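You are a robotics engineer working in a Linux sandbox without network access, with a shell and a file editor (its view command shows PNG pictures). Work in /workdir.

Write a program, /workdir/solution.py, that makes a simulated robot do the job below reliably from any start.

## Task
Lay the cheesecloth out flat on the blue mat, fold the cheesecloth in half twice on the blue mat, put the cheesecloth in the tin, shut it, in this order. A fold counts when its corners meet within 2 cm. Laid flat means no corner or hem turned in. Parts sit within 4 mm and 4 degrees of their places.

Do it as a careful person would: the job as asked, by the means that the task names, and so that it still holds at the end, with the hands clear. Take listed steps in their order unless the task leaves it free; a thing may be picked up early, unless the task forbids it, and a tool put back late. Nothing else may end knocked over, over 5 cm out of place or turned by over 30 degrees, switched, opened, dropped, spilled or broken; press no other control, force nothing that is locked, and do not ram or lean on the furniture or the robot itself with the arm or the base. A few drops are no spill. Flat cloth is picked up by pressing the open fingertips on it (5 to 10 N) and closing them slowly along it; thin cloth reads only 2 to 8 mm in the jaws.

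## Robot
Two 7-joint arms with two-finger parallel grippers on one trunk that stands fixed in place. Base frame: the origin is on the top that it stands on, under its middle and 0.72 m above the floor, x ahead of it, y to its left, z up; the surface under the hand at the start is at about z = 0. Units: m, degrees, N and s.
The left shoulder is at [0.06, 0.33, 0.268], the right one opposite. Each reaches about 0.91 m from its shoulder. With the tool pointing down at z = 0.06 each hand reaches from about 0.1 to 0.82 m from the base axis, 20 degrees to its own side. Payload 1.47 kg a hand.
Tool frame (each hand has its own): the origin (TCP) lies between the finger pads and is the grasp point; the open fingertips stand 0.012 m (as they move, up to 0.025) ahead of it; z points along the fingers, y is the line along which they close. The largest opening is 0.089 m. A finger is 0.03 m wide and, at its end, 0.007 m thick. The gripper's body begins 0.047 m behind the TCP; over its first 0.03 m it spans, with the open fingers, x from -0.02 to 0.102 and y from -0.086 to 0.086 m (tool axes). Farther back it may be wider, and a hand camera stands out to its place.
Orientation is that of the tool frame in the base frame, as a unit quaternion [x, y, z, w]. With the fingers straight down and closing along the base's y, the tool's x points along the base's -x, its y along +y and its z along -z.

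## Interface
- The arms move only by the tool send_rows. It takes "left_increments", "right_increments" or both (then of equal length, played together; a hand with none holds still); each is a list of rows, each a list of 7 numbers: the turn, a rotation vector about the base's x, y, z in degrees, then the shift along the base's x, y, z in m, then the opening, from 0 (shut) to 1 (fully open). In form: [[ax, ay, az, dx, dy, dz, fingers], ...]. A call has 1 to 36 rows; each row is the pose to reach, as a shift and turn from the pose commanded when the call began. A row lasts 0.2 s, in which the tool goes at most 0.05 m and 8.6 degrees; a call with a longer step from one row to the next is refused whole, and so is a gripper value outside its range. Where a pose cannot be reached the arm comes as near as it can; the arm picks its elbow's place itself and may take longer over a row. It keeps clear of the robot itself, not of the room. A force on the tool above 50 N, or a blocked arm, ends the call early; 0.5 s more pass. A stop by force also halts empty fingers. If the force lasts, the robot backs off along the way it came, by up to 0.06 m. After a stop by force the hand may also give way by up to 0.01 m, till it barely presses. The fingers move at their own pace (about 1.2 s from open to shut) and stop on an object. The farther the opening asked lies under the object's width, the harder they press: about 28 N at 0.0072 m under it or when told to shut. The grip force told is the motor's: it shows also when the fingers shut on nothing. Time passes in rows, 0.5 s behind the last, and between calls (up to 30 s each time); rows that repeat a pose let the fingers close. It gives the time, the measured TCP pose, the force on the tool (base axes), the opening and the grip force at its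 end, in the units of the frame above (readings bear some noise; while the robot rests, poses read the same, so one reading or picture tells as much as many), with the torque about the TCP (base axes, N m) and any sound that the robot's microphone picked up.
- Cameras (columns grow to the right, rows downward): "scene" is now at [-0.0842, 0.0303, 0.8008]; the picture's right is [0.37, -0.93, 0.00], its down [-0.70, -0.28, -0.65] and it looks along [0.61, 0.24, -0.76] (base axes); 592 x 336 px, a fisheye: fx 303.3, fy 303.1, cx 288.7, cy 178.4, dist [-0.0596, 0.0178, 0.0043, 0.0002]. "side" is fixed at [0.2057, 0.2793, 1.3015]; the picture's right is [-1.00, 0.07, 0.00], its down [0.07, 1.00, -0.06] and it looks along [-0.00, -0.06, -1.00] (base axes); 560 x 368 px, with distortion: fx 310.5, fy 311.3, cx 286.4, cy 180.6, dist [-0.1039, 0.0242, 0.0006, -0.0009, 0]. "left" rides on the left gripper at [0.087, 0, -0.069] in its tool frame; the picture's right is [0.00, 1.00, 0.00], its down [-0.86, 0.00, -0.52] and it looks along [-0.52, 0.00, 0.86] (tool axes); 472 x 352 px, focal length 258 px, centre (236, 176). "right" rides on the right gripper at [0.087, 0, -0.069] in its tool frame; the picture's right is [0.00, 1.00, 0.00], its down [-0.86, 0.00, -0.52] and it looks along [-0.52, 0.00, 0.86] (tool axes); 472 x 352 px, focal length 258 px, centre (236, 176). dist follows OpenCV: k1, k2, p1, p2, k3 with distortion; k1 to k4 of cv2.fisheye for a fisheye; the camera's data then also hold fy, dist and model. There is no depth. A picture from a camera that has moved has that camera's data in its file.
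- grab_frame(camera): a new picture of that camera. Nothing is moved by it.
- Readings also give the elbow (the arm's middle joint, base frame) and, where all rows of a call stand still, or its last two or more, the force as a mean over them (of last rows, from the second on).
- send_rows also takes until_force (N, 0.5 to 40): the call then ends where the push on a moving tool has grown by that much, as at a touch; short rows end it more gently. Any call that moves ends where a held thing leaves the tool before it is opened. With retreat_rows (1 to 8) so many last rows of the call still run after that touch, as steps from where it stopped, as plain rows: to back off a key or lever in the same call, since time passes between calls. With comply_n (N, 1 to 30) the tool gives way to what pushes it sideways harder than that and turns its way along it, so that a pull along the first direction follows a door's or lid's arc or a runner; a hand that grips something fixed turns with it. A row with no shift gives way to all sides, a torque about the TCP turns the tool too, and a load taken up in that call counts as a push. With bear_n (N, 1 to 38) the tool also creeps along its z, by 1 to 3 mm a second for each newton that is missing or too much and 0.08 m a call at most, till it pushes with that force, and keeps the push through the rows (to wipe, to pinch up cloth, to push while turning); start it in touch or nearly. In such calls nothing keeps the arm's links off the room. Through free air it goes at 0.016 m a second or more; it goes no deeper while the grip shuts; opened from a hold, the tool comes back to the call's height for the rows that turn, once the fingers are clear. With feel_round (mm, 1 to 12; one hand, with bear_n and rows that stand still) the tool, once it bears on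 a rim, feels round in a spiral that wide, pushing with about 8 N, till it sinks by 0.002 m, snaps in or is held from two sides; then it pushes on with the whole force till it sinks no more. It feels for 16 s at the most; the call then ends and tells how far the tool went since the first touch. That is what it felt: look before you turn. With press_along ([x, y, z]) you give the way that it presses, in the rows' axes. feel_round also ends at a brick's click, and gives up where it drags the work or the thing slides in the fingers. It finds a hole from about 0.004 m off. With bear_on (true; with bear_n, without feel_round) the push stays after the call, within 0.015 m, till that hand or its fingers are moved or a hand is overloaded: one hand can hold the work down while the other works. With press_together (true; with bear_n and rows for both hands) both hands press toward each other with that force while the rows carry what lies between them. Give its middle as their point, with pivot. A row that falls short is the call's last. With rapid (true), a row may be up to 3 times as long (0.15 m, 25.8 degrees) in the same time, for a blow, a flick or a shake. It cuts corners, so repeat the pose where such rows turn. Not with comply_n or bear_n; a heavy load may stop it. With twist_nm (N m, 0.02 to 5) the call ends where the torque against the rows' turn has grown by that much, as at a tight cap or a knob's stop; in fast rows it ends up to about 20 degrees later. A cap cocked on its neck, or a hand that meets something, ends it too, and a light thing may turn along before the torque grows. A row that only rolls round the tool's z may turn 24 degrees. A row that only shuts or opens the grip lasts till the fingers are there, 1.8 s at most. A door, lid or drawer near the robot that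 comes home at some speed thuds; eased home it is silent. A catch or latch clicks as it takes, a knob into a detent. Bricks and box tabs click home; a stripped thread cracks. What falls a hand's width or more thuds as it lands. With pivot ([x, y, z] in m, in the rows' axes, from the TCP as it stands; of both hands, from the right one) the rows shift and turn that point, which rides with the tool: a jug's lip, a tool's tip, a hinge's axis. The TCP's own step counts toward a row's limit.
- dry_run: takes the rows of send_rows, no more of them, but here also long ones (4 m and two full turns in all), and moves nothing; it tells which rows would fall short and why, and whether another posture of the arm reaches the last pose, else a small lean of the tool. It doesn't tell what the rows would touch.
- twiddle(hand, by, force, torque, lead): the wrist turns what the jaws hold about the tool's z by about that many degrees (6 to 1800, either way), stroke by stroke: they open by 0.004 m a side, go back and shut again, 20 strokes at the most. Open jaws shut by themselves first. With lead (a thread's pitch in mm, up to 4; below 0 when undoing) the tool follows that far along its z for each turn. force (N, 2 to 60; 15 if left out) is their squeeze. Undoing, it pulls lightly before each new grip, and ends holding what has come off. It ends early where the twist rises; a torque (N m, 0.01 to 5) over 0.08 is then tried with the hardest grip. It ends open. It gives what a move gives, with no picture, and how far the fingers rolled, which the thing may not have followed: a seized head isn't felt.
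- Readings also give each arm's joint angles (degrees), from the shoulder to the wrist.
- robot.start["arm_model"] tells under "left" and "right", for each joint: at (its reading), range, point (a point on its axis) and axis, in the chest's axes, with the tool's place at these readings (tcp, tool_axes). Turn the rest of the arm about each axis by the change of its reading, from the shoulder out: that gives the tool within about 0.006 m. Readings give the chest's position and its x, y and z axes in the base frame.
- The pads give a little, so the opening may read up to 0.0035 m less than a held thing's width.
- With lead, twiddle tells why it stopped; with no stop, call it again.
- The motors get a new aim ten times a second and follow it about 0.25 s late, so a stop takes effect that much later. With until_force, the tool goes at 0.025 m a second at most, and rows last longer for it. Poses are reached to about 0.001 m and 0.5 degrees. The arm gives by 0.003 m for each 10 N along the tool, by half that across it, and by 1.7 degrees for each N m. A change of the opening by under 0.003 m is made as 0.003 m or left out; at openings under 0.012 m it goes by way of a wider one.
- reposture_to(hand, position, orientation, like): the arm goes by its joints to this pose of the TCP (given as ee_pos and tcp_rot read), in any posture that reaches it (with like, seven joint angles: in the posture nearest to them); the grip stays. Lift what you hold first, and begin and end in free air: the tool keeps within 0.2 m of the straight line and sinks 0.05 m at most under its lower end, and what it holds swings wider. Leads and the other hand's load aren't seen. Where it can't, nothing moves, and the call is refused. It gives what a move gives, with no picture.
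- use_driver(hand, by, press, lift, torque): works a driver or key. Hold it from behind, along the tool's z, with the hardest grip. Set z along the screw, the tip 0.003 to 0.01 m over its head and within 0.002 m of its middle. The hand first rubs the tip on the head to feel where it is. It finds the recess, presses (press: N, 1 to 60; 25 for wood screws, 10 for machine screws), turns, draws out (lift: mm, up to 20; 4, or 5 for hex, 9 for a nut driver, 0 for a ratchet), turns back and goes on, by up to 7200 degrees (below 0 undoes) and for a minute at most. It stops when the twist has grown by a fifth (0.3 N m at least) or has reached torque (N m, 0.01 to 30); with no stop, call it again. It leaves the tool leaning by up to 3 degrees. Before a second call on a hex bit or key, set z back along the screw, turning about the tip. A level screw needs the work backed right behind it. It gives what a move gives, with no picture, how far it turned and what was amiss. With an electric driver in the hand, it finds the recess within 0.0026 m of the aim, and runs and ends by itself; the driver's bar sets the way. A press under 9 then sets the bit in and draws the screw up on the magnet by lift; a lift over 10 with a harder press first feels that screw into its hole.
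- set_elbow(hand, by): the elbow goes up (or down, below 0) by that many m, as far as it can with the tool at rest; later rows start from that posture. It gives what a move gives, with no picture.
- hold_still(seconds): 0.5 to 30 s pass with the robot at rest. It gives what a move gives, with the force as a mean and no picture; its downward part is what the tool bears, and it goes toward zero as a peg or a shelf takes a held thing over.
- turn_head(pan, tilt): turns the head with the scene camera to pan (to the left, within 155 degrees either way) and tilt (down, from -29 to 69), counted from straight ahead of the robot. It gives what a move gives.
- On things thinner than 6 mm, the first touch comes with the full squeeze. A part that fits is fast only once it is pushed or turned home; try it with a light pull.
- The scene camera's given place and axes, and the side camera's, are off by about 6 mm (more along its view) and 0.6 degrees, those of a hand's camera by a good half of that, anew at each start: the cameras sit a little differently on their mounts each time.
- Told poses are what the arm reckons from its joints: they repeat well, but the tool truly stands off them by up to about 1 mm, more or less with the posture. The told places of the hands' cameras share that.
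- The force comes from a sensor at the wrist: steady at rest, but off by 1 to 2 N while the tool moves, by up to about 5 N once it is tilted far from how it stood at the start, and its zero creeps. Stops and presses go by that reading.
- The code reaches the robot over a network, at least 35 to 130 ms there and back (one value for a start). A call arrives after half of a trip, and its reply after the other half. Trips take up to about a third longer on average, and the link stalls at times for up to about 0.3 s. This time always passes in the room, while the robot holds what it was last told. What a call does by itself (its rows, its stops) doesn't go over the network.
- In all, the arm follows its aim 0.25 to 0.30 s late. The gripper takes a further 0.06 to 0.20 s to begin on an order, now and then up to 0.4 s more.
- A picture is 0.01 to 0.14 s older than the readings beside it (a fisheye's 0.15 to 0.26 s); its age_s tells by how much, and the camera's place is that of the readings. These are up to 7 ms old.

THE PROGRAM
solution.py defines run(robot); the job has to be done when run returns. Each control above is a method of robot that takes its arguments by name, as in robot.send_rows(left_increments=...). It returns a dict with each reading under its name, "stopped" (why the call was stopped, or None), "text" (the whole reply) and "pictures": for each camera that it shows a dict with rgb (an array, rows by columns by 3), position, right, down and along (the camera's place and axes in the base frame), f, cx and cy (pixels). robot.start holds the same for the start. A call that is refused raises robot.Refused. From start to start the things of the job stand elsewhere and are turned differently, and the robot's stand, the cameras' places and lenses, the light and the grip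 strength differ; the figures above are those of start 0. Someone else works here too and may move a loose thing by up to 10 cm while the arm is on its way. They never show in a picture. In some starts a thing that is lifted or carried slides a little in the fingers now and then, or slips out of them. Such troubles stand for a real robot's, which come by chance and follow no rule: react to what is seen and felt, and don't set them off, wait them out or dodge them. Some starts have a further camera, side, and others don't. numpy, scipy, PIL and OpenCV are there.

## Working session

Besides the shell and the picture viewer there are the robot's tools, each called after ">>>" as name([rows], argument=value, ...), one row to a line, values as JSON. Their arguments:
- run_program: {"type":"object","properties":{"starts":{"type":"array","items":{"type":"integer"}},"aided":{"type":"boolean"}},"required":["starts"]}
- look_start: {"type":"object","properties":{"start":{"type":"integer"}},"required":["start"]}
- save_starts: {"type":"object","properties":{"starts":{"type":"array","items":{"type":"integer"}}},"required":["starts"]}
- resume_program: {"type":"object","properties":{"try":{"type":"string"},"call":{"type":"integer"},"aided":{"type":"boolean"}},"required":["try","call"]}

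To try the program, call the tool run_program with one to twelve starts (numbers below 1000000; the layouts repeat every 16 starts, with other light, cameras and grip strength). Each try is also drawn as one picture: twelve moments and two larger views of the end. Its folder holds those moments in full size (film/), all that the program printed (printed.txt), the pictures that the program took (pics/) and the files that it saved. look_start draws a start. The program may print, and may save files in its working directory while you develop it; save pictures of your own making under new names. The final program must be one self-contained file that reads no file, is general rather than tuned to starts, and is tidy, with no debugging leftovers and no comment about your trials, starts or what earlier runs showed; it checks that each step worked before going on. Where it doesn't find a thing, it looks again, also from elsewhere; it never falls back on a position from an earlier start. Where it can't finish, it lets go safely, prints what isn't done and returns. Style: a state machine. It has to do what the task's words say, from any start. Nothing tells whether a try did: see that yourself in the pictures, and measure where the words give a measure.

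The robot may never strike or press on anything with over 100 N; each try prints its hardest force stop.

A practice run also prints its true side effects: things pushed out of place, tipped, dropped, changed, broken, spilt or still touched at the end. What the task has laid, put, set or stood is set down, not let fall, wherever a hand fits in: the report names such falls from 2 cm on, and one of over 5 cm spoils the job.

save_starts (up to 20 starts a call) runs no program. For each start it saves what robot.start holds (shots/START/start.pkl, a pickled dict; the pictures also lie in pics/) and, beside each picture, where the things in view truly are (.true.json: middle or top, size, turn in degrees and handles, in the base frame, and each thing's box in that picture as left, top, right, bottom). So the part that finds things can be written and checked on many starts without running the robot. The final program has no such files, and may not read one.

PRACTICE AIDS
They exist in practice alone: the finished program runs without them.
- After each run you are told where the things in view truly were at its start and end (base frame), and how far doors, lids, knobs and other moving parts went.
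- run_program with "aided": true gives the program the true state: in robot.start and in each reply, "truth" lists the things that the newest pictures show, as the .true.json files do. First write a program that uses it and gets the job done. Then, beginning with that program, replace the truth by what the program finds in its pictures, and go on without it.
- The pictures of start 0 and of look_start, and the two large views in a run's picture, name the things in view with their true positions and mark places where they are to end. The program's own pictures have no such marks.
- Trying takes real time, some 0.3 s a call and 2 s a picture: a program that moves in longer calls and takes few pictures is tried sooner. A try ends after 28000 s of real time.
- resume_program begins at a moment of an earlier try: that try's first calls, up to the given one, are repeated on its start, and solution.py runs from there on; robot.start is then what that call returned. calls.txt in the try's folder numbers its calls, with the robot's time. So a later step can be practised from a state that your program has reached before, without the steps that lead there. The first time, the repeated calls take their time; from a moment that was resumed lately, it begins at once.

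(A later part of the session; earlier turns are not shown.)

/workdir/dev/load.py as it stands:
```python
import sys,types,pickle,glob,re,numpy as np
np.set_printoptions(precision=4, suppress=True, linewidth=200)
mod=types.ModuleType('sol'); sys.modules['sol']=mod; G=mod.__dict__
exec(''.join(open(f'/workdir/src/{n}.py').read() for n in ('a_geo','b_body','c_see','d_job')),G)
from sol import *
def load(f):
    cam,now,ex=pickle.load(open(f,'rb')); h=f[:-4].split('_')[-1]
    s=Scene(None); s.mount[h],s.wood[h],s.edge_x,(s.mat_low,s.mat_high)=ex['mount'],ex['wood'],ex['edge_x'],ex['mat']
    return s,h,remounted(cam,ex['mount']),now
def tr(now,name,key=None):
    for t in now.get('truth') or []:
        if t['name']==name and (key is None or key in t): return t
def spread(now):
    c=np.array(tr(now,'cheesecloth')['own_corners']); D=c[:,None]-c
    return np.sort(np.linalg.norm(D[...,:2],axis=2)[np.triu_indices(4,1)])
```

View /workdir/runs/038_start183/film.png

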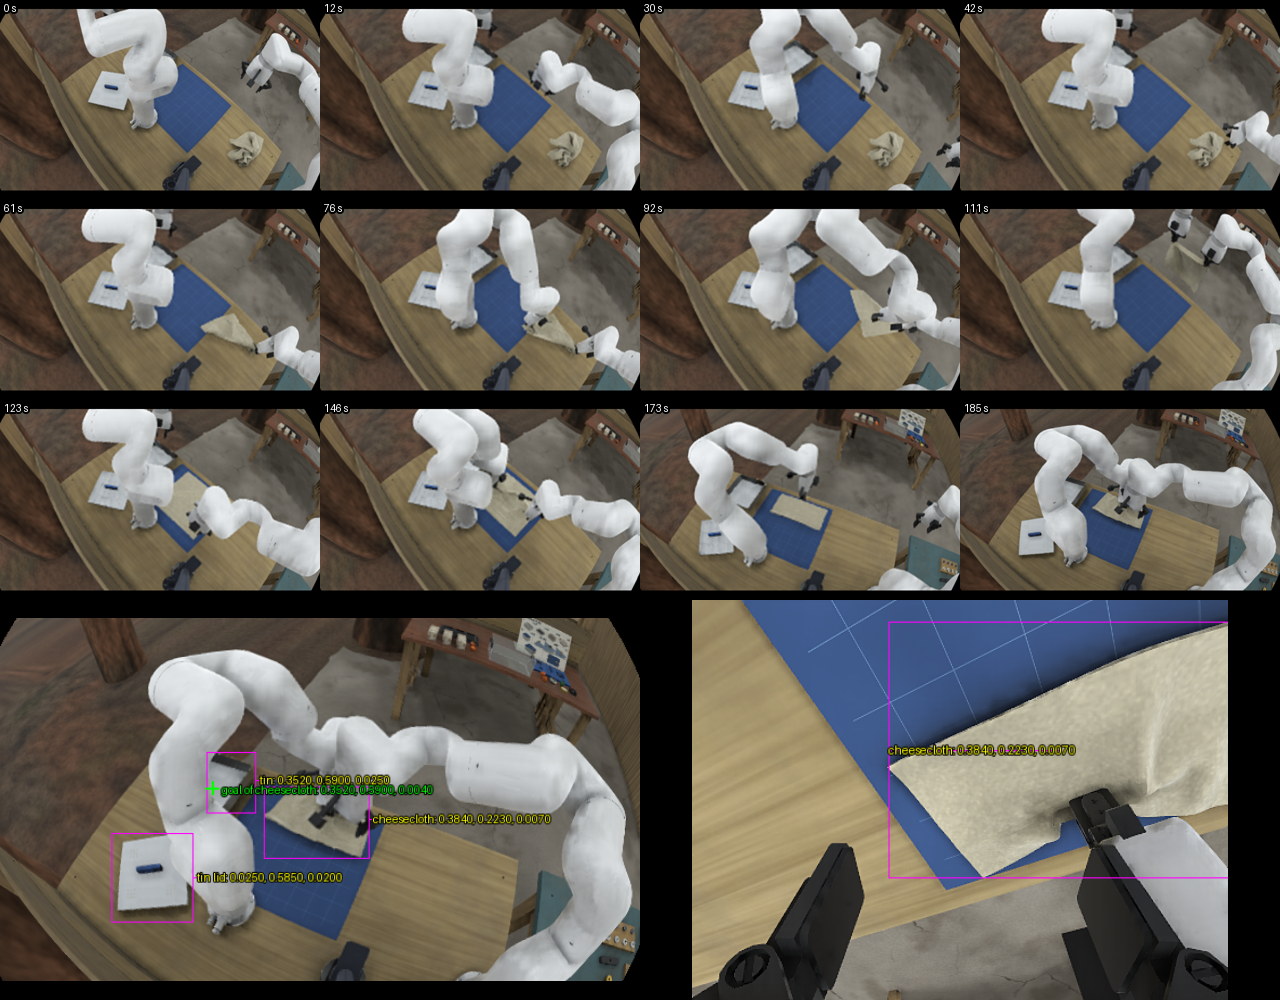

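```bash
cd /workdir; for i in 8 9 10 11 12 13; do echo "#### x$i"; cut -c1-220 src/x$i.py; done
```

```text
#### x8
exec(open('/workdir/src/z_resume.py').read())
def setup(job): pass
def own(tag, pic=True):
    job = JOB[0]
    if pic: snap(tag, 'left')
    c = np.array(truth(job.body, 'cheesecloth')['own_corners']); p = job.body.pose('left').tips
    log('RES', tag, 'hand', p[1:].round(3), 'free', c[0], c[1], 'diff', ((c[1] - c[0]) * 1e3).round(), 'held', ((c[3] - c[2]) * 1e3).round(), job.body.gap('left'), job.body.gap('right'))
def _run(robot):
    job = self = resumed(robot, '021'); job.stage = FOLDED_ONCE; STATE[0] = 'x'
    job.cloth = job.scene.cloth('left', job.scene.camera('left'))
    body, fingers, scene, cloth, box = self.body, self.fingers, self.scene, self.cloth, self.cloth.box()
    along = unit(90 + wrap(box.yaw - 90, 180))
    ahead, end = unit(heading(along) - 90), cloth.rim(box.middle, -along)
    far, near = (cloth.rim(end + 0.03 * along, side) - 0.03 * along for side in (ahead, -ahead))
    spots = {'left': Spot(cloth.rim(far - 0.02 * ahead, -along), along, -180, 90),
             'right': Spot(cloth.rim(near + 0.012 * ahead, -along), along, 0, 90)}
    body.go('left', body.eased('left', [*(far + 0.2 * along), 0.1], -180))
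    down = fingers.scoop(spots, STRIP_TAKE, {'left': 4 * along, 'right': 3 * along + 14 * ahead})
    start, beside = down['left'].tips[:2], (down['right'].tips - down['left'].tips)[:2] @ ahead
    def at(place, z, pitch=-12, turn=0.0):
        side, left = unit(turn), unit(turn + 90)
        return {'left': Pose.tips_at([*place, z], turn - 180, pitch * left - 6 * side),
                'right': Pose.tips_at([*(place + beside * side), z + 0.002], turn, 7 * left + 14 * side)}
    fingers.carry(at(start + 0.005 * along, 0.025, 0, heading(ahead)), at(start + 0.04 * along, 0.07, -4), speed=0.1)
    own('peek', False); own('peek')
    x, y = min(scene.mat_high[0], 0.47) - 0.035, scene.mat_low[1]
    def go(*pts, **k):
        fingers.carry(*(at((x, y + p[0]), *p[1:]) for p in pts), **{'speed': 0.1, **k}); own(str(pts[-1][:2]))
    go((0.1, 0.2), (0.0, 0.29), (-0.02, 0.3), speed=0.12, wait=3)
    go((0.02, 0.27), (0.12, 0.2))
    go((0.22, 0.11, -18))
    go((0.285, 0.04, -22))
    go((0.25, 0.07, -20), (0.18, 0.095, -14))
    go((0.12, 0.08, -6))
    go((0.075, 0.045, -6), (0.055, 0.02, -6))
    log('RES second')
    go((0.1, 0.1), (0.1, 0.2), (0.0, 0.29), (-0.02, 0.3), speed=0.12, wait=3)
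    go((0.02, 0.27), (0.12, 0.2), (0.22, 0.11, -18), (0.26, 0.07, -20))
    go((0.19, 0.105, -14), (0.12, 0.085, -6), speed=0.18)
    go((0.075, 0.045, -6), (0.055, 0.02, -6), speed=0.15)
    os.system('grep RES log.txt >> printed.txt')
#### x9
exec(open('/workdir/src/z_resume.py').read())
RUN = int(re.search(r'/(\d+)_start', os.getcwd()).group(1))
def setup(job): pass
def own(tag, pic=False):
    job = JOB[0]
    if pic: snap(tag, 'left')
    c = np.array(truth(job.body, 'cheesecloth')['own_corners']); p = job.body.pose('left').tips
    log('RES', tag, 'hand', p.round(3), c[0], ((c[1:] - c[0]) * 1e3).round().astype(int).tolist(), job.body.gap('left'), job.body.gap('right'), job.body.now['left_ft_force'][2], job.body.now['left_ft_torque'])
def _run(robot):
    job = self = resumed(robot, '021'); job.stage = FOLDED_ONCE; STATE[0] = 'x'
    job.cloth = job.scene.cloth('left', job.scene.camera('left'))
    body, fingers, scene, cloth, box = self.body, self.fingers, self.scene, self.cloth, self.cloth.box()
    take, tilt = [(0.04, 3.5), (0.05, 3), (0.06, 2.6)][RUN % 3]
    log('RES', take, tilt)
    along = unit(90 + wrap(box.yaw - 90, 180))
    ahead, end = unit(heading(along) - 90), cloth.rim(box.middle, -along)
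    far, near = (cloth.rim(end + 0.03 * along, side) - 0.03 * along for side in (ahead, -ahead))
    spots = {'left': Spot(cloth.rim(far - 0.017 * ahead, -along), along, -180, 90),
             'right': Spot(cloth.rim(near + 0.012 * ahead, -along), along, 0, 90)}
    body.go('left', body.eased('left', [*(far + 0.2 * along), 0.1], -180))
    down = fingers.scoop(spots, take, {'left': tilt * along, 'right': tilt * along + 14 * ahead})
    start, beside = down['left'].tips[:2], (down['right'].tips - down['left'].tips)[:2] @ ahead * ahead
    def at(place, z, left_pitch, right_pitch, opening=0):
        poses = {'left': Pose.tips_at([*place, z], down['left'].yaw, left_pitch * along - 4 * ahead),
                'right': Pose.tips_at([*(place + beside), z + 0.005], down['right'].yaw, right_pitch * along + 13 * ahead)}
        for h, pose in poses.items():
            side = pose.rot.apply([0, 1, 0]); poses[h] = pose.moved(side * np.sign(side[:2] @ along) * opening * JAW / 2)
        return poses
    left_end = cloth.rim(box.middle, along)
    target = cloth.rim(cloth.rim(left_end - 0.025 * along, ahead) - 0.017 * ahead, along)
    fingers.carry(at(start + 0.005 * along, 0.025, 0, 4), at(start + 0.05 * along, 0.06, -3, 6), speed=0.1); own('peek')
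    fingers.carry(at((start + target - take * along) / 2, 0.085, -10, 8), at(target - (take + 0.05) * along, 0.07, -12, 12), speed=0.1); own('over')
    land = target - (take + 0.004) * along
    fingers.carry(at(land - 0.01 * along, 0.04, -8, 14), at(land, 0.014, 0, 15), speed=0.08, wait=1); own('land', True)
    ops = [0.12, 0.24, 0.36, 0.45, 0.45]
    body.play({h: [at(land, 0.014, 4 * o / 0.45, 15 + 5 * o / 0.45, o)[h] for o in ops] for h in HANDS}, dict.fromkeys(HANDS, ops)); own('open', True)
    for k in (-0.02, -0.005, 0.012):
        body.move(at(target + k * along, 0.012, 4, 22, 0.45), speed=0.04); own('sweep%d' % (k * 1e3), k != -0.005)
    body.move(at(target, 0.06, 0, 22, 0.45)); own('up', True)
    body.move({'right': body.pose('right').moved([0, -0.25, 0.04])}, may_lean=True)
    job.stage = FOLDED_TWICE; job.cloth_at = target + [-0.05, -0.07]
    job.find_cloth(); own('end')
#### x10
exec(open('/workdir/src/z_exp.py').read())
def _run(robot):
    job = self = resumed(robot, '030'); job.stage = FOLDED_TWICE; STATE[0] = 'x'
    job.cloth = job.scene.cloth('left', job.scene.camera('left'))
    body, fingers, scene, cloth, box = self.body, self.fingers, self.scene, self.cloth, self.cloth.box()
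    tin = Box(np.array(truth(body, 'tin', 'centre')['centre'][:2]), 0, TIN_SIDE, TIN_SIDE)
    own('start')
    yaw = wrap(box.yaw, 90); V = RUN % 3
    def put(here, out, diagonal, drop, end):
        def raised(back, z): return {'left': body.eased('left', [*(here.tips[:2] - out * back), z], here.yaw)}
        def over_tin(offset, z): return {'left': body.eased('left', [*(tin.middle + diagonal * offset), z], here.yaw + wrap(heading(diagonal) - heading(out)), spare=0.4)}
        fingers.carry(raised(0.005, 0.025), raised(0.04, 0.06), speed=0.1); own('peek', True)
        fingers.carry(raised(0.1, drop + 0.08), speed=0.1)
        first = end - drop - 0.003
        fingers.carry(over_tin(first, drop + 0.08), speed=0.12, wait=3); own('hang', True)
        fingers.carry(over_tin(first, drop + 0.025), over_tin(first + 0.04, drop - 0.025), over_tin(end - 0.047, 0.075), over_tin(end - 0.012, 0.04), over_tin(end, 0.014), speed=0.08, wait=1)
        own('land', True)
        fingers.unscoop(['left'], diagonal, 0.35); own('freed')
        body.withdraw(['left']); own('end')
        scene.look('left', tin.middle, 0.28, [-180]); own('look', True)
    if V == 1:
        out = unit(yaw - 135); log('RES fold corner')
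        down = fingers.scoop({'left': Spot(cloth.rim(box.corner_toward(out), out), -out, -225, 0)}, 2); own('scooped')
        put(down['left'], out, unit(-135), 0.175, 0.066)
    elif V == 2:
        log('RES long press, far edge')
        out, left = unit(yaw), unit(yaw + 90)
        tip = cloth.by_corner(cloth.rim(box.middle, left), left, out, 0.015) - 0.008 * left
        pose = Pose.tips_at([*tip, 0.014], -180)
        body.hover({'left': pose}, 0.0); body.move({'left': pose})
        body.call('send_rows', left_increments=[[0] * 7] * 8, bear_n=10, bear_on=True); own('pressed')
        body.call('hold_still', seconds=30); own('pressed30')
        body.move({'left': pose.moved(0.04 * UP)}); own('up')
        body.call('hold_still', seconds=30); own('rest30')
        spot = cloth.by_corner(cloth.rim(box.middle, out), out, left, 0.035)
        down = fingers.scoop({'left': Spot(spot, -out, -270, 0)}, 3); own('scooped', True)
        put(down['left'], out, unit(20), 0.15, 0.05)
    else:
        log('RES stepwise')
        out = unit(yaw + 45); edge = cloth.rim(box.corner_toward(out), out); w = 0.046
        pose = Pose.tips_at([*(edge - out * (TAKE - w / 2)), 0.010], -225 + yaw, -out * 4)
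        body.hover({'left': pose}, w / JAW); body.move({'left': pose}, speed=0.1)
        for w2 in (0.038, 0.03, 0.022, 0.014, 0.0):
            fingers.rub({'left': -out * (w - w2) / 2}, w / JAW, w2 / JAW, 14); w = w2; own('w%d' % (w * 1e3), True)
            c = np.array(truth(body, 'cheesecloth')['own_corners']); face = body.pose('left').tips[:2] @ out + body.gap('left') / 2
            log('RES     beyond face', ((c[:, :2] @ out - face) * 1e3).round(), 'z', c[:, 2])
        put(body.pose('left'), out, unit(45), 0.175, 0.06)
#### x11
exec(open('/workdir/src/z_exp.py').read())
N = start_no()
def setup(job):
    job.MOST_SETBACKS = 3
    job.take_lid = lambda: None
    rec = job.recover
    def recover():
        return None if job.stage == HEAP and DONE else rec()
    job.recover = recover
DONE = []
def fold_twice(self):
    DONE.append(1); STATE[0] = 'fold_twice'; log(f"{self.body.now['time']:.1f} == fold_twice (stage 2; call {len(open('moves.txt').readlines())})")
    body, fingers, scene, box = self.body, self.fingers, self.scene, self.cloth.box()
    fast = N % 2; log('RES fold2 fast', fast); own('strip')
    along = unit(90 + wrap(box.yaw - 90, 180))
    ahead = unit(heading(along) - 90)
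    right_end, left_end = self.cloth.rim(box.middle, -along), self.cloth.rim(box.middle, along)
    far, near = self.cloth.by_corner(right_end, -along, ahead, 0.017), self.cloth.by_corner(right_end, -along, -ahead, 0.012)
    target = self.cloth.by_corner(left_end, along, ahead, 0.017)
    body.go('left', body.eased('left', [*(far + 0.2 * along), 0.1], -180))
    down = fingers.scoop({'left': Spot(far, along, -180, 90), 'right': Spot(near, along, 0, 90)}, 2, TAKE, {'right': 14 * ahead}); own('scooped')
    start, beside = down['left'].tips[:2], (down['right'].tips - down['left'].tips)[:2] @ ahead * ahead
    def at(place, z, left_pitch, right_pitch, opening=0.0):
        poses = {'left': Pose.tips_at([*place, z], down['left'].yaw, left_pitch * along - 4 * ahead),
                 'right': Pose.tips_at([*(place + beside), z + 0.005], down['right'].yaw, right_pitch * along + 13 * ahead)}
        return {h: pose.moved(pose.rot.apply([0, -SIDES[h] * opening * JAW / 2, 0])) for h, pose in poses.items()}
    self.cloth_at = target - 0.075 * along - 0.06 * ahead
    openings = np.array([0.15, 0.3, 0.45, 0.45])
    if fast:
        self.stage = FOLDED_TWICE
        landing = target - (TAKE + 0.001) * along
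        st = [at(start + 0.015 * along, 0.035, 5, 8), at(start + 0.05 * along, 0.06, 0, 8), at((start + landing) / 2, 0.085, -8, 8), at(landing - 0.045 * along, 0.07, -10, 12), at(landing - 0.01 * along, 0.04, -6, 14), a
        rows = body.route({h: [s[h] for s in st] for h in HANDS}, 0.23, 38); n = len(rows['left'])
        body.play({h: rows[h] + rows[h][-1:] + [at(landing, 0.014, 9 * o, 15 + 11 * o, o)[h] for o in openings] for h in HANDS}, dict.fromkeys(HANDS, np.r_[np.zeros(n + 1), openings]))
    else:
        fingers.check_layers(down, along); own('peek'); self.stage = FOLDED_TWICE
        fingers.carry(at((start + target - TAKE * along) / 2, 0.085, -10, 8), at(target - (TAKE + 0.05) * along, 0.07, -12, 12), speed=0.1)
        cloth = scene.cloth('left', scene.camera('left'))
        if cloth and length(cloth.by_corner(target, along, ahead, 0.017) - target) < 0.02:
            target = cloth.by_corner(target, along, ahead, 0.017)
        landing = target - (TAKE + 0.001) * along
        fingers.carry(at(landing - 0.01 * along, 0.04, -8, 14), at(landing, 0.014, 0, 15), speed=0.08, wait=1); own('land')
        body.play({h: [at(landing, 0.014, 9 * o, 15 + 11 * o, o)[h] for o in openings] for h in HANDS}, dict.fromkeys(HANDS, openings))
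    own('open', True)
    body.move({'right': body.pose('right').moved(-0.02 * UP)}, speed=0.025, until_force=3); log('RES pin', body.pose('right').tips)
    body.move({'left': [at(p, 0.0095, 5, 0, 0.45)['left'] for p in (landing, target + 0.008 * along)]}, speed=0.04); own('swept')
    press = at(target - 0.008 * along, 0.011, 5, 0, 0.45)['left']
    body.move({'left': [body.pose('left').moved(0.03 * UP), press.moved(0.03 * UP)]}); own('lifted', True)
    body.move({'left': press}, speed=0.08)
    body.call('send_rows', left_increments=[[0] * 6 + [0.45]] * 6, bear_n=8, bear_on=True)
    body.move({'right': [at(p, 0.011, 4, 22, 0.45)['right'] for p in (landing, target + 0.005 * along)]}, speed=0.04)
    body.call('hold_still', seconds=20)
    body.move({h: body.pose(h).moved(0.05 * UP) for h in HANDS}); own('pressed')
    body.move({'right': body.pose('right').moved([0, -0.25, 0.04])}, may_lean=True)
    return self.assess
def stow(self):
    STATE[0] = 'stow'; log(f"{self.body.now['time']:.1f} == stow (stage 3; call {len(open('moves.txt').readlines())})")
    body, fingers, scene, box = self.body, self.fingers, self.scene, self.cloth.box()
    tin = self.tin = scene.find_tin(self.tin)
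    take = (0.03, 0.04, 0.035)[N % 3]; pitch = 25; log('RES stow', take)
    out, drop = unit(wrap(box.yaw, 90) + 45), CLOTH_SIDE / math.sqrt(2) + 0.005 - take
    down = fingers.scoop({'left': Spot(self.cloth.rim(box.corner_toward(out), out), -out, -225, heading(-out))}, 4, take); own('scooped')
    fingers.check_layers(down, -out); own('peek')
    here, diagonal = down['left'], unit(tin.yaw + 45)
    def over_tin(offset, z):
        return {'left': body.eased('left', [*(tin.middle + diagonal * offset), z], here.yaw + wrap(heading(diagonal) - heading(out)), lean=-pitch * diagonal, spare=0.4)}
    fingers.carry({'left': body.eased('left', [*(here.tips[:2] - out * 0.1), drop + 0.08], here.yaw, lean=-pitch * out, spare=0.4)}, speed=0.1)
    fingers.carry(over_tin(-0.095, drop + 0.08), speed=0.12, wait=3); own('hang', True)
    body.call('hold_still', seconds=15)
    end = 0.095 - take
    fingers.carry(over_tin(-0.095, drop + 0.025), over_tin(-0.06, drop - 0.025), over_tin(end - 0.047, 0.075), over_tin(end - 0.012, 0.04), over_tin(end, 0.016), speed=0.08); own('land')
    fingers.unscoop(['left'], diagonal, 0.27)
    body.move({'left': body.pose('left').moved(0.05 * UP)}); own('freed', True)
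    tips = np.array(truth(body, 'cheesecloth')['own_corners'])[:, :2].mean(0)
    press = Pose.tips_at([*(tips - 0.012 * diagonal), 0.014], body.pose('left').yaw)
    body.move({'left': press.moved(0.045 * UP)}, grips={'left': 0.0}, wait=2); body.move({'left': press}, speed=0.08)
    body.call('send_rows', left_increments=[[0] * 7] * 6, bear_n=8, bear_on=True)
    body.call('hold_still', seconds=20)
    body.withdraw(['left']); own('pressed')
    return self.check_stowed
Job.fold_twice, Job.stow = fold_twice, stow
#### x12
exec(open('/workdir/src/z_exp.py').read())
N = start_no()
STRIP_TAKE, STRIP_SKEW = ((0.04, 0), (0.03, 0), (0.04, 20))[N % 3]
PACKET_TAKE = (0.045, 0.055, 0.035, 0.05)[(N // 3) % 4]
DONE = []
def setup(job):
    job.MOST_SETBACKS = 5
    log('RES', STRIP_TAKE, STRIP_SKEW, PACKET_TAKE)
    rec = job.recover
    def recover():
        return None if job.stage == HEAP and DONE else rec()
    job.recover = recover
    job.fetch_back = lambda: None
def late(): return STATE[0] in ('fold_twice', 'stow')
hook(Job, 'fold_twice', before=lambda s: (DONE.append(1), own('strip')), after=lambda s, r: own('folded'))
hook(Fingers, 'rub', after=lambda s, r, ways, a, b, *_: late() and b == 0 and own('rub ' + ''.join(h[0] for h in ways)))
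hook(Fingers, 'check_layers', after=lambda s, r, *a: own('peek'))
hook(Fingers, 'unscoop', before=lambda s, *a: own('land'), after=lambda s, r, *a: own('freed'))
hook(Fingers, 'press', before=lambda s, *a: own('swept'), after=lambda s, r, *a: own('press'))
hook(Job, 'flatten', after=lambda s, r, *a: own('pressed', True))
hook(Scene, 'follow_tin', after=lambda s, r, *a: log('     follow', r))
hook(Cloth, 'crease', after=lambda s, r: log(f'     crease {r:.3f} blunt {s.bluntness():.3f}'))
_scoop = Fingers.scoop
def scoop(self, spots, layers, take, leans=None):
    r = _scoop(self, spots, layers, take, leans)
    if layers == 4 and take < 0.04:
        ways = {'left': spots['left'].way}; tilt = lambda o: math.degrees(math.atan2(0.0011 * layers, max(o * JAW, 0.008) + 0.005))
        self.rub(ways, 0.0, 0.45, 14, tilt); self.rub(ways, 0.45, 0.0, 14, tilt)
        r = {'left': self.body.pose('left')}
    return r
Fingers.scoop = scoop
#### x13
exec(open('/workdir/src/z_exp.py').read())
def _run(robot):
    job = self = resumed(robot, '035'); job.stage = FOLDED_TWICE; STATE[0] = 'x'
    body, fingers, scene = self.body, self.fingers, self.scene
    own('start', True)
    tip = np.array(truth(body, 'cheesecloth')['own_corners'])[2, :2]; out = unit(45)
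    P = lambda d, z: Pose.tips_at([*(tip + out * d), z], -225)
    body.hover({'left': P(-0.03, 0.012)}, 0.0)
    def stroke(z):
        body.move({'left': [P(-0.035, 0.04), P(-0.035, z)]}, speed=0.1); body.move({'left': P(-0.01, z)}, speed=0.04)
    for force, seconds in ((8, 1), (25, 1), (36, 1), (8, 30), (25, 30)):
        stroke(0.013)
        for d in (-0.012, -0.018, -0.024) if seconds == 1 else (-0.014,):
            body.move({'left': [P(d, 0.014)]}, speed=0.04)
            body.play({'left': [body.pose('left')] * 8}, bear_n=force, bear_on=True); own(f'on {force} {d}')
            body.call('hold_still', seconds=seconds)
            body.move({'left': [P(d, 0.014)]}, speed=0.04)
        body.move({'left': P(-0.02, 0.05)}); own(f'up {force} {seconds}')
    body.call('hold_still', seconds=30); own('rest', True)
    os.system('grep RES log.txt | cut -c1-150 >> printed.txt')
```

```bash
cd /workdir; sh dev/res.sh runs/037_start18[035] | cut -c1-200; cat dev/res.sh; cat dev/t24.py
```

```text
=== runs/037_start180
8
strip z0.004 [[6,-1,4],[7,-295,0],[3,-298,0]] 2D 298 3D 298 g 0.0887 0.0887
rub lr z0.004 [[6,0,4],[-3,-259,2],[-8,-260,0]] 2D 260 3D 260 g 0.0059 0.0099
peek z0.004 [[6,0,5],[-6,-213,50],[-11,-214,46]] 2D 215 3D 219 g 0.0047 0.0099
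swept z0.004 [[6,1,2],[7,2,9],[6,1,14]] 2D 7 3D 15 g 0.0397 0.04
press z0.004 [[6,1,2],[7,-4,16],[7,-14,19]] 2D 16 3D 25 g 0.04 0.04
folded z0.004 [[6,1,1],[6,-4,16],[7,-11,19]] 2D 13 3D 23 g 0.0397 0.04
rub l z0.005 [[3,-1,1],[10,6,31],[15,-7,30]] 2D 17 3D 34 g 0.0068 0.0887
peek z0.054 [[4,-2,0],[11,6,30],[16,-7,28]] 2D 17 3D 33 g 0.0065 0.0887
land z0.015 [[4,-2,1],[15,7,29],[17,-7,29]] 2D 18 3D 34 g 0.0065 0.0887
freed z0.005 [[3,-4,0],[7,0,29],[9,-13,32]] 2D 16 3D 36 g 0.0245 0.0887
rub l z0.004 [[8,2,1],[15,7,2],[15,4,15]] 2D 17 3D 22 g 0.0549 0.0887
smoothed z0.005 [[8,3,0],[14,5,14],[15,-3,19]] 2D 15 3D 24 g 0.0533 0.0887
=== runs/037_start183
8
strip z0.004 [[12,-3,1],[13,-299,2],[7,-298,0]] 2D 299 3D 299 g 0.0888 0.0888
rub lr z0.004 [[11,-3,1],[-2,-260,4],[-13,-264,0]] 2D 264 3D 264 g 0.0036 0.0112
peek z0.004 [[11,-3,1],[-5,-216,52],[-16,-219,49]] 2D 220 3D 225 g 0.0036 0.0108
swept z0.004 [[12,-3,0],[11,3,5],[13,-13,5]] 2D 18 3D 19 g 0.04 0.04
press z0.004 [[12,-2,0],[11,1,9],[14,-14,2]] 2D 20 3D 20 g 0.0404 0.04
folded z0.004 [[11,-3,1],[11,-1,13],[10,-16,12]] 2D 19 3D 22 g 0.04 0.0404
rub l z0.005 [[6,-6,-1],[13,-4,21],[15,-3,37]] 2D 15 3D 40 g 0.0048 0.0888
peek z0.053 [[5,-6,-1],[12,-4,22],[15,-2,38]] 2D 15 3D 41 g 0.0044 0.0888
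land z0.016 [[7,-6,-1],[16,-1,20],[19,2,36]] 2D 19 3D 41 g 0.0044 0.0888
freed z0.022 [[5,-2,-10],[14,-1,18],[16,-10,21]] 2D 19 3D 34 g 0.0237 0.0888
rub l z0.004 [[10,-2,1],[12,8,1],[15,-7,10]] 2D 17 3D 19 g 0.0532 0.0888
smoothed z0.005 [[9,-2,0],[12,7,4],[14,-9,13]] 2D 17 3D 21 g 0.0516 0.0888
=== runs/037_start185
30
strip z0.004 [[6,1,7],[9,-296,6],[4,-297,0]] 2D 298 3D 298 g 0.0883 0.0888
rub lr z0.004 [[7,0,7],[1,-260,25],[-15,-262,0]] 2D 263 3D 263 g 0.0036 0.0036
peek z0.004 [[7,0,7],[-2,-215,73],[-18,-217,48]] 2D 218 3D 227 g 0.0036 0.0032
swept z0.004 [[8,0,1],[9,7,2],[-1,13,11]] 2D 16 3D 19 g 0.04 0.0396
press z0.004 [[6,0,2],[6,1,5],[-4,-2,22]] 2D 10 3D 22 g 0.0433 0.0396
PRINT fold_twice: stopped in row 2 (left hand): the held thing left the tool; the commanded pose is now the measured one
PRINT free_hands: the right hand fell short of [0.33 0.35 0.19]
PRINT assess: the right hand fell short of [0.33 0.35 0.24]
rub l z0.005 [[7,-3,4],[4,0,4],[-3,16,47]] 2D 21 3D 50 g 0.0052 0.0888
peek z0.054 [[6,-3,4],[3,0,4],[-3,17,47]] 2D 22 3D 50 g 0.0048 0.0888
land z0.015 [[6,-3,4],[4,0,4],[3,21,46]] 2D 24 3D 51 g 0.0043 0.0888
freed z0.005 [[2,-1,14],[-3,3,15],[-4,16,45]] 2D 18 3D 48 g 0.0239 0.0888
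rub l z0.005 [[4,2,1],[8,10,0],[2,9,23]] 2D 13 3D 25 g 0.0556 0.0888
smoothed z0.005 [[4,2,1],[8,10,0],[3,8,23]] 2D 13 3D 25 g 0.0519 0.0888
for d in "$@"; do echo "=== $d"; grep -E "^RES|^PRINT [a-z_]+:" $d/log.txt | sed -E -e 's/hand \[[^]]*\] \[[^]]* (0\.[0-9]+) *\]/z\1/' -e 's/ -?[0-9.]+ \[[^]]*\]$//' -e 's/^RES //' -e 's/, /,/g' ; done
from load import *
for d in sorted(sum((glob.glob(f'/workdir/runs/{g}') for g in sys.argv[1:]),[])):
    L=open(d+'/log.txt').read().split('\n'); out=[]
    ow=lambda l: np.array(eval(re.search(r'own (\[\[.*\]\])',l).group(1)))
    for tag,pat in (('== fold_twice','assess own ['),('== check_stowed','check_stowed own [')):
        i=[k for k,l in enumerate(L) if tag in l]
        k=i and [k for k in range(i[0],len(L)) if pat in L[k]]
        if k:
            c=ow(L[k[0]]); D=c[:,None]-c
            out.append('%-44s 2D %3.0f 3D %3.0f'%(str(((c[1:]-c[0])*1e3).round().astype(int).tolist()).replace(' ',''),np.linalg.norm(D[...,:2],axis=2).max()*1e3,np.linalg.norm(D,axis=2).max()*1e3))
    print(d[14:],' | '.join(out))
```

```bash
cd /workdir; for d in runs/02[2-9]_*; do echo "== $d $(grep -c . $d/printed.txt)"; grep RES $d/log.txt | cut -c1-190 | head -24; done 2>/dev/null | head -150
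```

```text
== runs/022_start116 15
RES peek hand [0.154 0.063] free [0.46  0.377 0.004] [0.466 0.372 0.005] diff [ 6. -5.  1.] held [-10.   1.   0.] 0.0047 0.002
RES peek hand [0.154 0.063] free [0.46  0.377 0.004] [0.466 0.372 0.005] diff [ 6. -5.  1.] held [-10.   1.   0.] 0.0047 0.002
RES (-0.02, 0.3) hand [0.03  0.299] free [0.477 0.025 0.03 ] [0.486 0.028 0.04 ] diff [ 9.  3. 10.] held [-11.   1.  -1.] 0.0047 0.002
RES (0.12, 0.2) hand [0.169 0.2  ] free [0.475 0.062 0.007] [0.487 0.075 0.004] diff [12. 13. -3.] held [-10.   1.  -1.] 0.0043 0.002
RES (0.22, 0.11) hand [0.269 0.109] free [0.475 0.064 0.008] [0.487 0.078 0.004] diff [12. 14. -4.] held [-11.   1.  -1.] 0.0043 0.002
RES (0.285, 0.04) hand [0.335 0.04 ] free [0.472 0.079 0.008] [0.484 0.093 0.004] diff [12. 14. -4.] held [-11.   0.  -1.] 0.0043 0.002
RES (0.18, 0.095) hand [0.228 0.096] free [0.472 0.079 0.008] [0.484 0.093 0.004] diff [12. 14. -4.] held [-11.   1.  -1.] 0.0043 0.002
RES (0.12, 0.08) hand [0.169 0.079] free [0.472 0.079 0.008] [0.484 0.093 0.004] diff [12. 14. -4.] held [-11.   1.   0.] 0.0043 0.002
RES (0.055, 0.02) hand [0.104 0.02 ] free [0.473 0.079 0.008] [0.484 0.093 0.004] diff [11. 14. -4.] held [-10.   1.  -1.] 0.0043 0.002
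RES second
RES (-0.02, 0.3) hand [0.03 0.3 ] free [0.481 0.026 0.032] [0.487 0.028 0.04 ] diff [6. 2. 8.] held [-11.   1.   0.] 0.0043 0.002
RES (0.26, 0.07) hand [0.31 0.07] free [0.478 0.069 0.008] [0.488 0.085 0.004] diff [10. 16. -4.] held [-11.   0.  -1.] 0.0043 0.002
RES (0.12, 0.085) hand [0.169 0.085] free [0.478 0.069 0.007] [0.488 0.085 0.004] diff [10. 16. -3.] held [-11.   1.  -1.] 0.0043 0.002
RES (0.055, 0.02) hand [0.104 0.02 ] free [0.479 0.069 0.007] [0.488 0.085 0.004] diff [ 9. 16. -3.] held [-11.   1.  -1.] 0.0043 0.002
== runs/023_start116 8
RES hover hand [0.456 0.241 0.059] [0.455 0.382 0.004] [[7, -3, 1], [8, -298, 1], [4, -299, 0]] 0.0335 0.0339
RES scooped hand [0.444 0.241 0.004] [0.455 0.379 0.004] [[7, -6, 1], [-5, -291, 1], [-8, -293, 0]] 0.0031 0.0039
RES y0 hand [0.438 0.241 0.053] [0.448 0.367 0.004] [[5, -10, 2], [8, -263, 2], [1, -271, 0]] 0.0023 0.0035
RES y60 hand [0.444 0.302 0.165] [0.418 0.278 0.004] [[55, 41, 71], [60, 4, 54], [8, -10, 2]] 0.0023 0.0035
RES y-140 hand [0.444 0.1   0.017] [0.436 0.244 0.004] [[28, -15, 0], [59, -70, 0], [8, -9, 0]] 0.0023 0.0035
RES freed hand [0.462 0.1   0.019] [0.436 0.244 0.004] [[28, -15, 0], [59, -68, 0], [8, -9, 0]] 0.0355 0.0035
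RES end hand [0.421 0.171 0.186] [0.437 0.244 0.004] [[27, -15, 0], [58, -68, 0], [8, -9, 0]] 0.0889 0.0889
== runs/024_start116 6
RES peek hand [0.444 0.163 0.057] [0.461 0.375 0.004] [[7, -4, 1], [0, -215, 51], [-9, -213, 50]] 0.0047 0.0023 -0.3 [-0.03, -0.02, -0.01]
RES over hand [0.446 0.292 0.075] [0.461 0.377 0.004] [[6, -4, 1], [2, -87, 70], [-7, -87, 68]] 0.0047 0.0023 0.5 [-0.01, -0.04, 0.01]
RES land hand [0.446 0.353 0.017] [0.459 0.383 0.004] [[6, -3, 2], [4, -33, 11], [-6, -32, 11]] 0.0047 0.0023 -0.1 [-0.26, 0.02, 0.02]
RES open hand [0.446 0.374 0.025] [0.459 0.384 0.004] [[6, -3, 1], [4, -7, 20], [-11, -21, 21]] 0.0441 0.0441 -0.1 [0.0, -0.02, 0.0]
== runs/025_start116 11
RES peek hand [0.445 0.163 0.057] [0.46  0.376 0.004] [[7, -3, 1], [0, -215, 50], [-7, -214, 45]] 0.0047 0.0027 -0.1 [0.07, -0.1, 0.01]
RES over hand [0.447 0.292 0.075] [0.46  0.377 0.004] [[7, -4, 1], [2, -87, 70], [-5, -88, 65]] 0.0043 0.0027 -0.2 [0.01, -0.04, 0.0]
RES land hand [0.446 0.351 0.018] [0.46  0.38  0.004] [[6, -4, 3], [1, -31, 12], [-6, -32, 9]] 0.0043 0.0027 2.0 [-0.01, -0.07, -0.01]
RES open hand [0.446 0.374 0.025] [0.459 0.381 0.004] [[6, -3, 1], [3, -12, 18], [-9, -21, 21]] 0.0445 0.0445 -0.3 [-0.01, -0.05, 0.01]
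RES sweep12 hand [0.446 0.385 0.021] [0.459 0.382 0.004] [[6, -4, 1], [2, -2, 18], [-9, -19, 22]] 0.0445 0.0445 -0.4 [-0.02, -0.07, 0.02]
RES sweep24 hand [0.446 0.398 0.021] [0.459 0.382 0.004] [[6, -4, 1], [2, -4, 19], [-8, -20, 22]] 0.0445 0.0445 -0.2 [-0.03, -0.04, 0.0]
RES sweep36 hand [0.446 0.41  0.021] [0.459 0.382 0.004] [[6, -4, 1], [3, -4, 19], [-8, -20, 22]] 0.0445 0.0445 -0.1 [0.0, -0.02, 0.0]
RES sweep48 hand [0.446 0.421 0.022] [0.459 0.382 0.004] [[6, -4, 1], [3, -4, 19], [-8, -20, 22]] 0.0445 0.0445 -0.3 [-0.02, -0.06, 0.01]
RES up hand [0.446 0.421 0.082] [0.459 0.382 0.004] [[6, -4, 1], [3, -4, 19], [-8, -20, 22]] 0.0445 0.0445 -0.3 [-0.04, -0.05, 0.02]
RES end hand [0.422 0.312 0.186] [0.459 0.382 0.004] [[6, -4, 1], [3, -4, 19], [-8, -20, 22]] 0.0885 0.0885 -0.3 [0.0, -0.09, -0.01]
== runs/026_start116 14
RES peek hand [0.445 0.163 0.057] [0.461 0.375 0.004] [[7, -3, 1], [2, -215, 52], [-3, -215, 50]] 0.0066 0.002 -0.6 [-0.02, -0.02, 0.01]
RES over hand [0.446 0.292 0.075] [0.461 0.375 0.004] [[7, -3, 1], [3, -85, 72], [-2, -87, 68]] 0.0062 0.002 -0.5 [0.0, -0.06, 0.01]
RES land hand [0.447 0.351 0.017] [0.461 0.377 0.004] [[6, -2, 1], [4, -28, 13], [-1, -30, 10]] 0.0062 0.002 -0.1 [0.01, -0.02, 0.0]
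RES open hand [0.446 0.374 0.025] [0.461 0.377 0.004] [[6, -2, 1], [2, 5, 15], [-3, -5, 19]] 0.0441 0.0449 -0.3 [-0.02, -0.05, 0.01]
RES down hand [0.453 0.365 0.015] [0.461 0.377 0.004] [[6, -2, 1], [1, 6, 15], [-2, -2, 18]] 0.0441 0.0449 -0.1 [0.01, -0.07, 0.0]
RES sweep-20 hand [0.452 0.383 0.015] [0.461 0.377 0.004] [[6, -2, 1], [1, 6, 15], [-2, -2, 18]] 0.0441 0.0449 -0.4 [0.02, -0.08, -0.02]
RES sweep-5 hand [0.452 0.399 0.016] [0.461 0.377 0.004] [[6, -2, 1], [1, 9, 12], [-2, 4, 11]] 0.0441 0.0449 -0.1 [0.02, -0.04, 0.0]
RES sweep12 hand [0.453 0.416 0.015] [0.461 0.377 0.004] [[6, -2, 1], [2, 11, 7], [-2, 1, 15]] 0.0441 0.0449 -0.3 [0.0, -0.1, -0.02]
RES up hand [0.452 0.415 0.053] [0.461 0.377 0.004] [[6, -2, 1], [1, 8, 13], [-2, 1, 15]] 0.0441 0.0449 -0.5 [-0.02, -0.04, -0.01]
RES again hand [0.452 0.392 0.014] [0.461 0.377 0.004] [[6, -2, 1], [1, 8, 13], [-2, 1, 15]] 0.0441 0.0449 -0.3 [0.0, -0.07, -0.01]
RES press hand [0.454 0.392 0.008] [0.463 0.38  0.003] [[6, -2, 1], [1, 9, 10], [-2, 4, 9]] 0.0449 0.0449 7.3 [-0.24, -0.01, -0.02]
RES up hand [0.45  0.393 0.05 ] [0.462 0.38  0.004] [[5, -2, 1], [1, 9, 12], [-1, 2, 15]] 0.0441 0.0449 0.0 [-0.01, -0.02, -0.01]
RES end hand [0.421 0.312 0.185] [0.462 0.38  0.004] [[5, -2, 1], [1, 9, 12], [-1, 2, 15]] 0.0889 0.0889 -0.8 [0.01, -0.07, 0.0]
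== runs/027_start116 1
RES 0.04 3.5
RES peek hand [0.447 0.174 0.052] [0.463 0.378 0.004] [[7, -4, 1], [0, -206, 51], [-7, -207, 45]] 0.0055 0.0043 -0.6 [0.01, -0.04, -0.01]
RES over hand [0.45  0.292 0.069] [0.463 0.378 0.004] [[7, -4, 1], [2, -87, 68], [-5, -89, 63]] 0.0055 0.0043 0.1 [0.05, -0.04, 0.0]
RES land hand [0.45  0.338 0.016] [0.463 0.378 0.004] [[6, -3, 2], [3, -42, 15], [-4, -43, 9]] 0.0055 0.0043 4.0 [0.01, -0.04, 0.0]
RES open hand [0.448 0.356 0.013] [0.463 0.379 0.004] [[6, -3, 1], [1, -6, 18], [-4, -18, 20]] 0.0406 0.0398 -0.2 [0.0, -0.07, -0.01]
RES sweep-20 hand [0.45  0.382 0.013] [0.463 0.379 0.004] [[6, -3, 1], [1, -5, 17], [-4, -9, 16]] 0.0406 0.0398 -0.1 [-0.01, -0.08, -0.01]
RES sweep-5 hand [0.449 0.397 0.014] [0.463 0.379 0.004] [[7, -3, 1], [1, 4, 8], [-5, -3, 7]] 0.0406 0.0398 -0.1 [-0.02, -0.03, 0.0]
RES sweep12 hand [0.449 0.414 0.013] [0.463 0.379 0.004] [[7, -3, 1], [1, 1, 13], [-4, -8, 16]] 0.0406 0.0398 -0.2 [-0.01, -0.03, 0.0]
RES up hand [0.45  0.402 0.061] [0.463 0.379 0.004] [[7, -3, 1], [1, 0, 14], [-4, -8, 16]] 0.0406 0.0398 -0.4 [0.02, -0.08, 0.0]
RES end hand [0.425 0.312 0.185] [0.463 0.379 0.004] [[7, -3, 1], [1, 0, 14], [-4, -8, 16]] 0.0889 0.0889 0.1 [-0.04, -0.04, 0.0]
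== runs/028_start116 1
RES 0.05 3
RES peek hand [0.448 0.183 0.053] [0.463 0.375 0.004] [[6, -4, 1], [0, -192, 57], [-9, -192, 49]] 0.0031 0.0043 -0.2 [0.0, -0.04, 0.0]
RES over hand [0.449 0.282 0.07 ] [0.463 0.375 0.004] [[6, -4, 1], [2, -92, 74], [-8, -94, 66]] 0.0031 0.0043 -0.1 [0.03, -0.02, 0.0]
RES land hand [0.449 0.328 0.014] [0.464 0.37  0.004] [[6, -4, 1], [1, -43, 18], [-8, -43, 10]] 0.0031 0.0043 1.3 [-0.03, 0.01, 0.0]
RES open hand [0.449 0.348 0.016] [0.464 0.371 0.004] [[6, -4, 0], [2, -8, 18], [-7, -23, 20]] 0.0398 0.0402 -0.1 [0.04, -0.06, -0.01]
RES sweep-20 hand [0.449 0.382 0.013] [0.464 0.371 0.004] [[6, -4, 1], [3, 3, 15], [-6, -5, 7]] 0.0398 0.0402 -0.1 [0.0, -0.05, -0.01]
RES sweep-5 hand [0.449 0.397 0.014] [0.464 0.371 0.004] [[6, -4, 0], [3, 8, 8], [-3, -10, 15]] 0.0398 0.0402 -0.3 [-0.02, -0.02, -0.01]
RES sweep12 hand [0.45  0.413 0.014] [0.464 0.371 0.004] [[6, -4, 1], [3, 4, 14], [-2, -10, 16]] 0.0398 0.0402 -0.1 [0.0, -0.05, -0.01]
RES up hand [0.449 0.401 0.06 ] [0.464 0.371 0.004] [[6, -4, 1], [3, 3, 15], [-2, -11, 16]] 0.0398 0.0402 -0.2 [-0.03, -0.05, -0.01]
RES end hand [0.424 0.313 0.185] [0.464 0.371 0.004] [[6, -4, 1], [3, 3, 15], [-2, -11, 16]] 0.0889 0.0889 -0.1 [-0.03, -0.06, -0.01]
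== runs/029_start116 1
RES 0.06 2.6
RES peek hand [0.448 0.192 0.052] [0.463 0.378 0.004] [[7, -3, 1], [0, -189, 64], [-6, -189, 52]] 0.009 0.0039 -0.1 [0.03, -0.04, 0.0]
RES over hand [0.449 0.272 0.07 ] [0.463 0.378 0.004] [[7, -3, 1], [0, -105, 83], [-5, -108, 70]] 0.0086 0.0039 -0.1 [0.01, -0.03, 0.01]
RES land hand [0.449 0.317 0.015] [0.464 0.379 0.004] [[6, -4, 1], [-1, -65, 27], [-6, -65, 14]] 0.0082 0.0039 0.3 [-0.06, -0.04, 0.01]
RES open hand [0.45  0.338 0.015] [0.463 0.379 0.004] [[7, -3, 1], [3, -48, 22], [-6, -57, 21]] 0.0406 0.0402 0.1 [0.0, -0.05, -0.01]
RES sweep-20 hand [0.449 0.382 0.014] [0.452 0.412 0.004] [[7, -2, 0], [7, -18, 4], [1, -47, 31]] 0.0406 0.0402 -0.2 [0.02, -0.05, -0.01]
RES sweep-5 hand [0.449 0.396 0.013] [0.447 0.427 0.004] [[8, -1, 0], [10, -17, 4], [7, -46, 31]] 0.0406 0.0402 -0.2 [-0.01, -0.1, 0.0]
RES sweep12 hand [0.449 0.414 0.014] [0.445 0.444 0.004] [[7, -1, 0], [10, -16, 4], [9, -45, 32]] 0.0406 0.0402 -0.1 [-0.06, -0.07, 0.0]
RES up hand [0.449 0.401 0.06 ] [0.445 0.444 0.004] [[7, -1, 0], [11, -17, 3], [3, -25, 31]] 0.0406 0.0402 -0.1 [-0.01, -0.08, 0.0]
RES end hand [0.424 0.312 0.185] [0.445 0.444 0.004] [[7, -1, 0], [11, -17, 3], [3, -25, 31]] 0.0889 0.0885 -0.3 [-0.01, -0.05, -0.02]
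```

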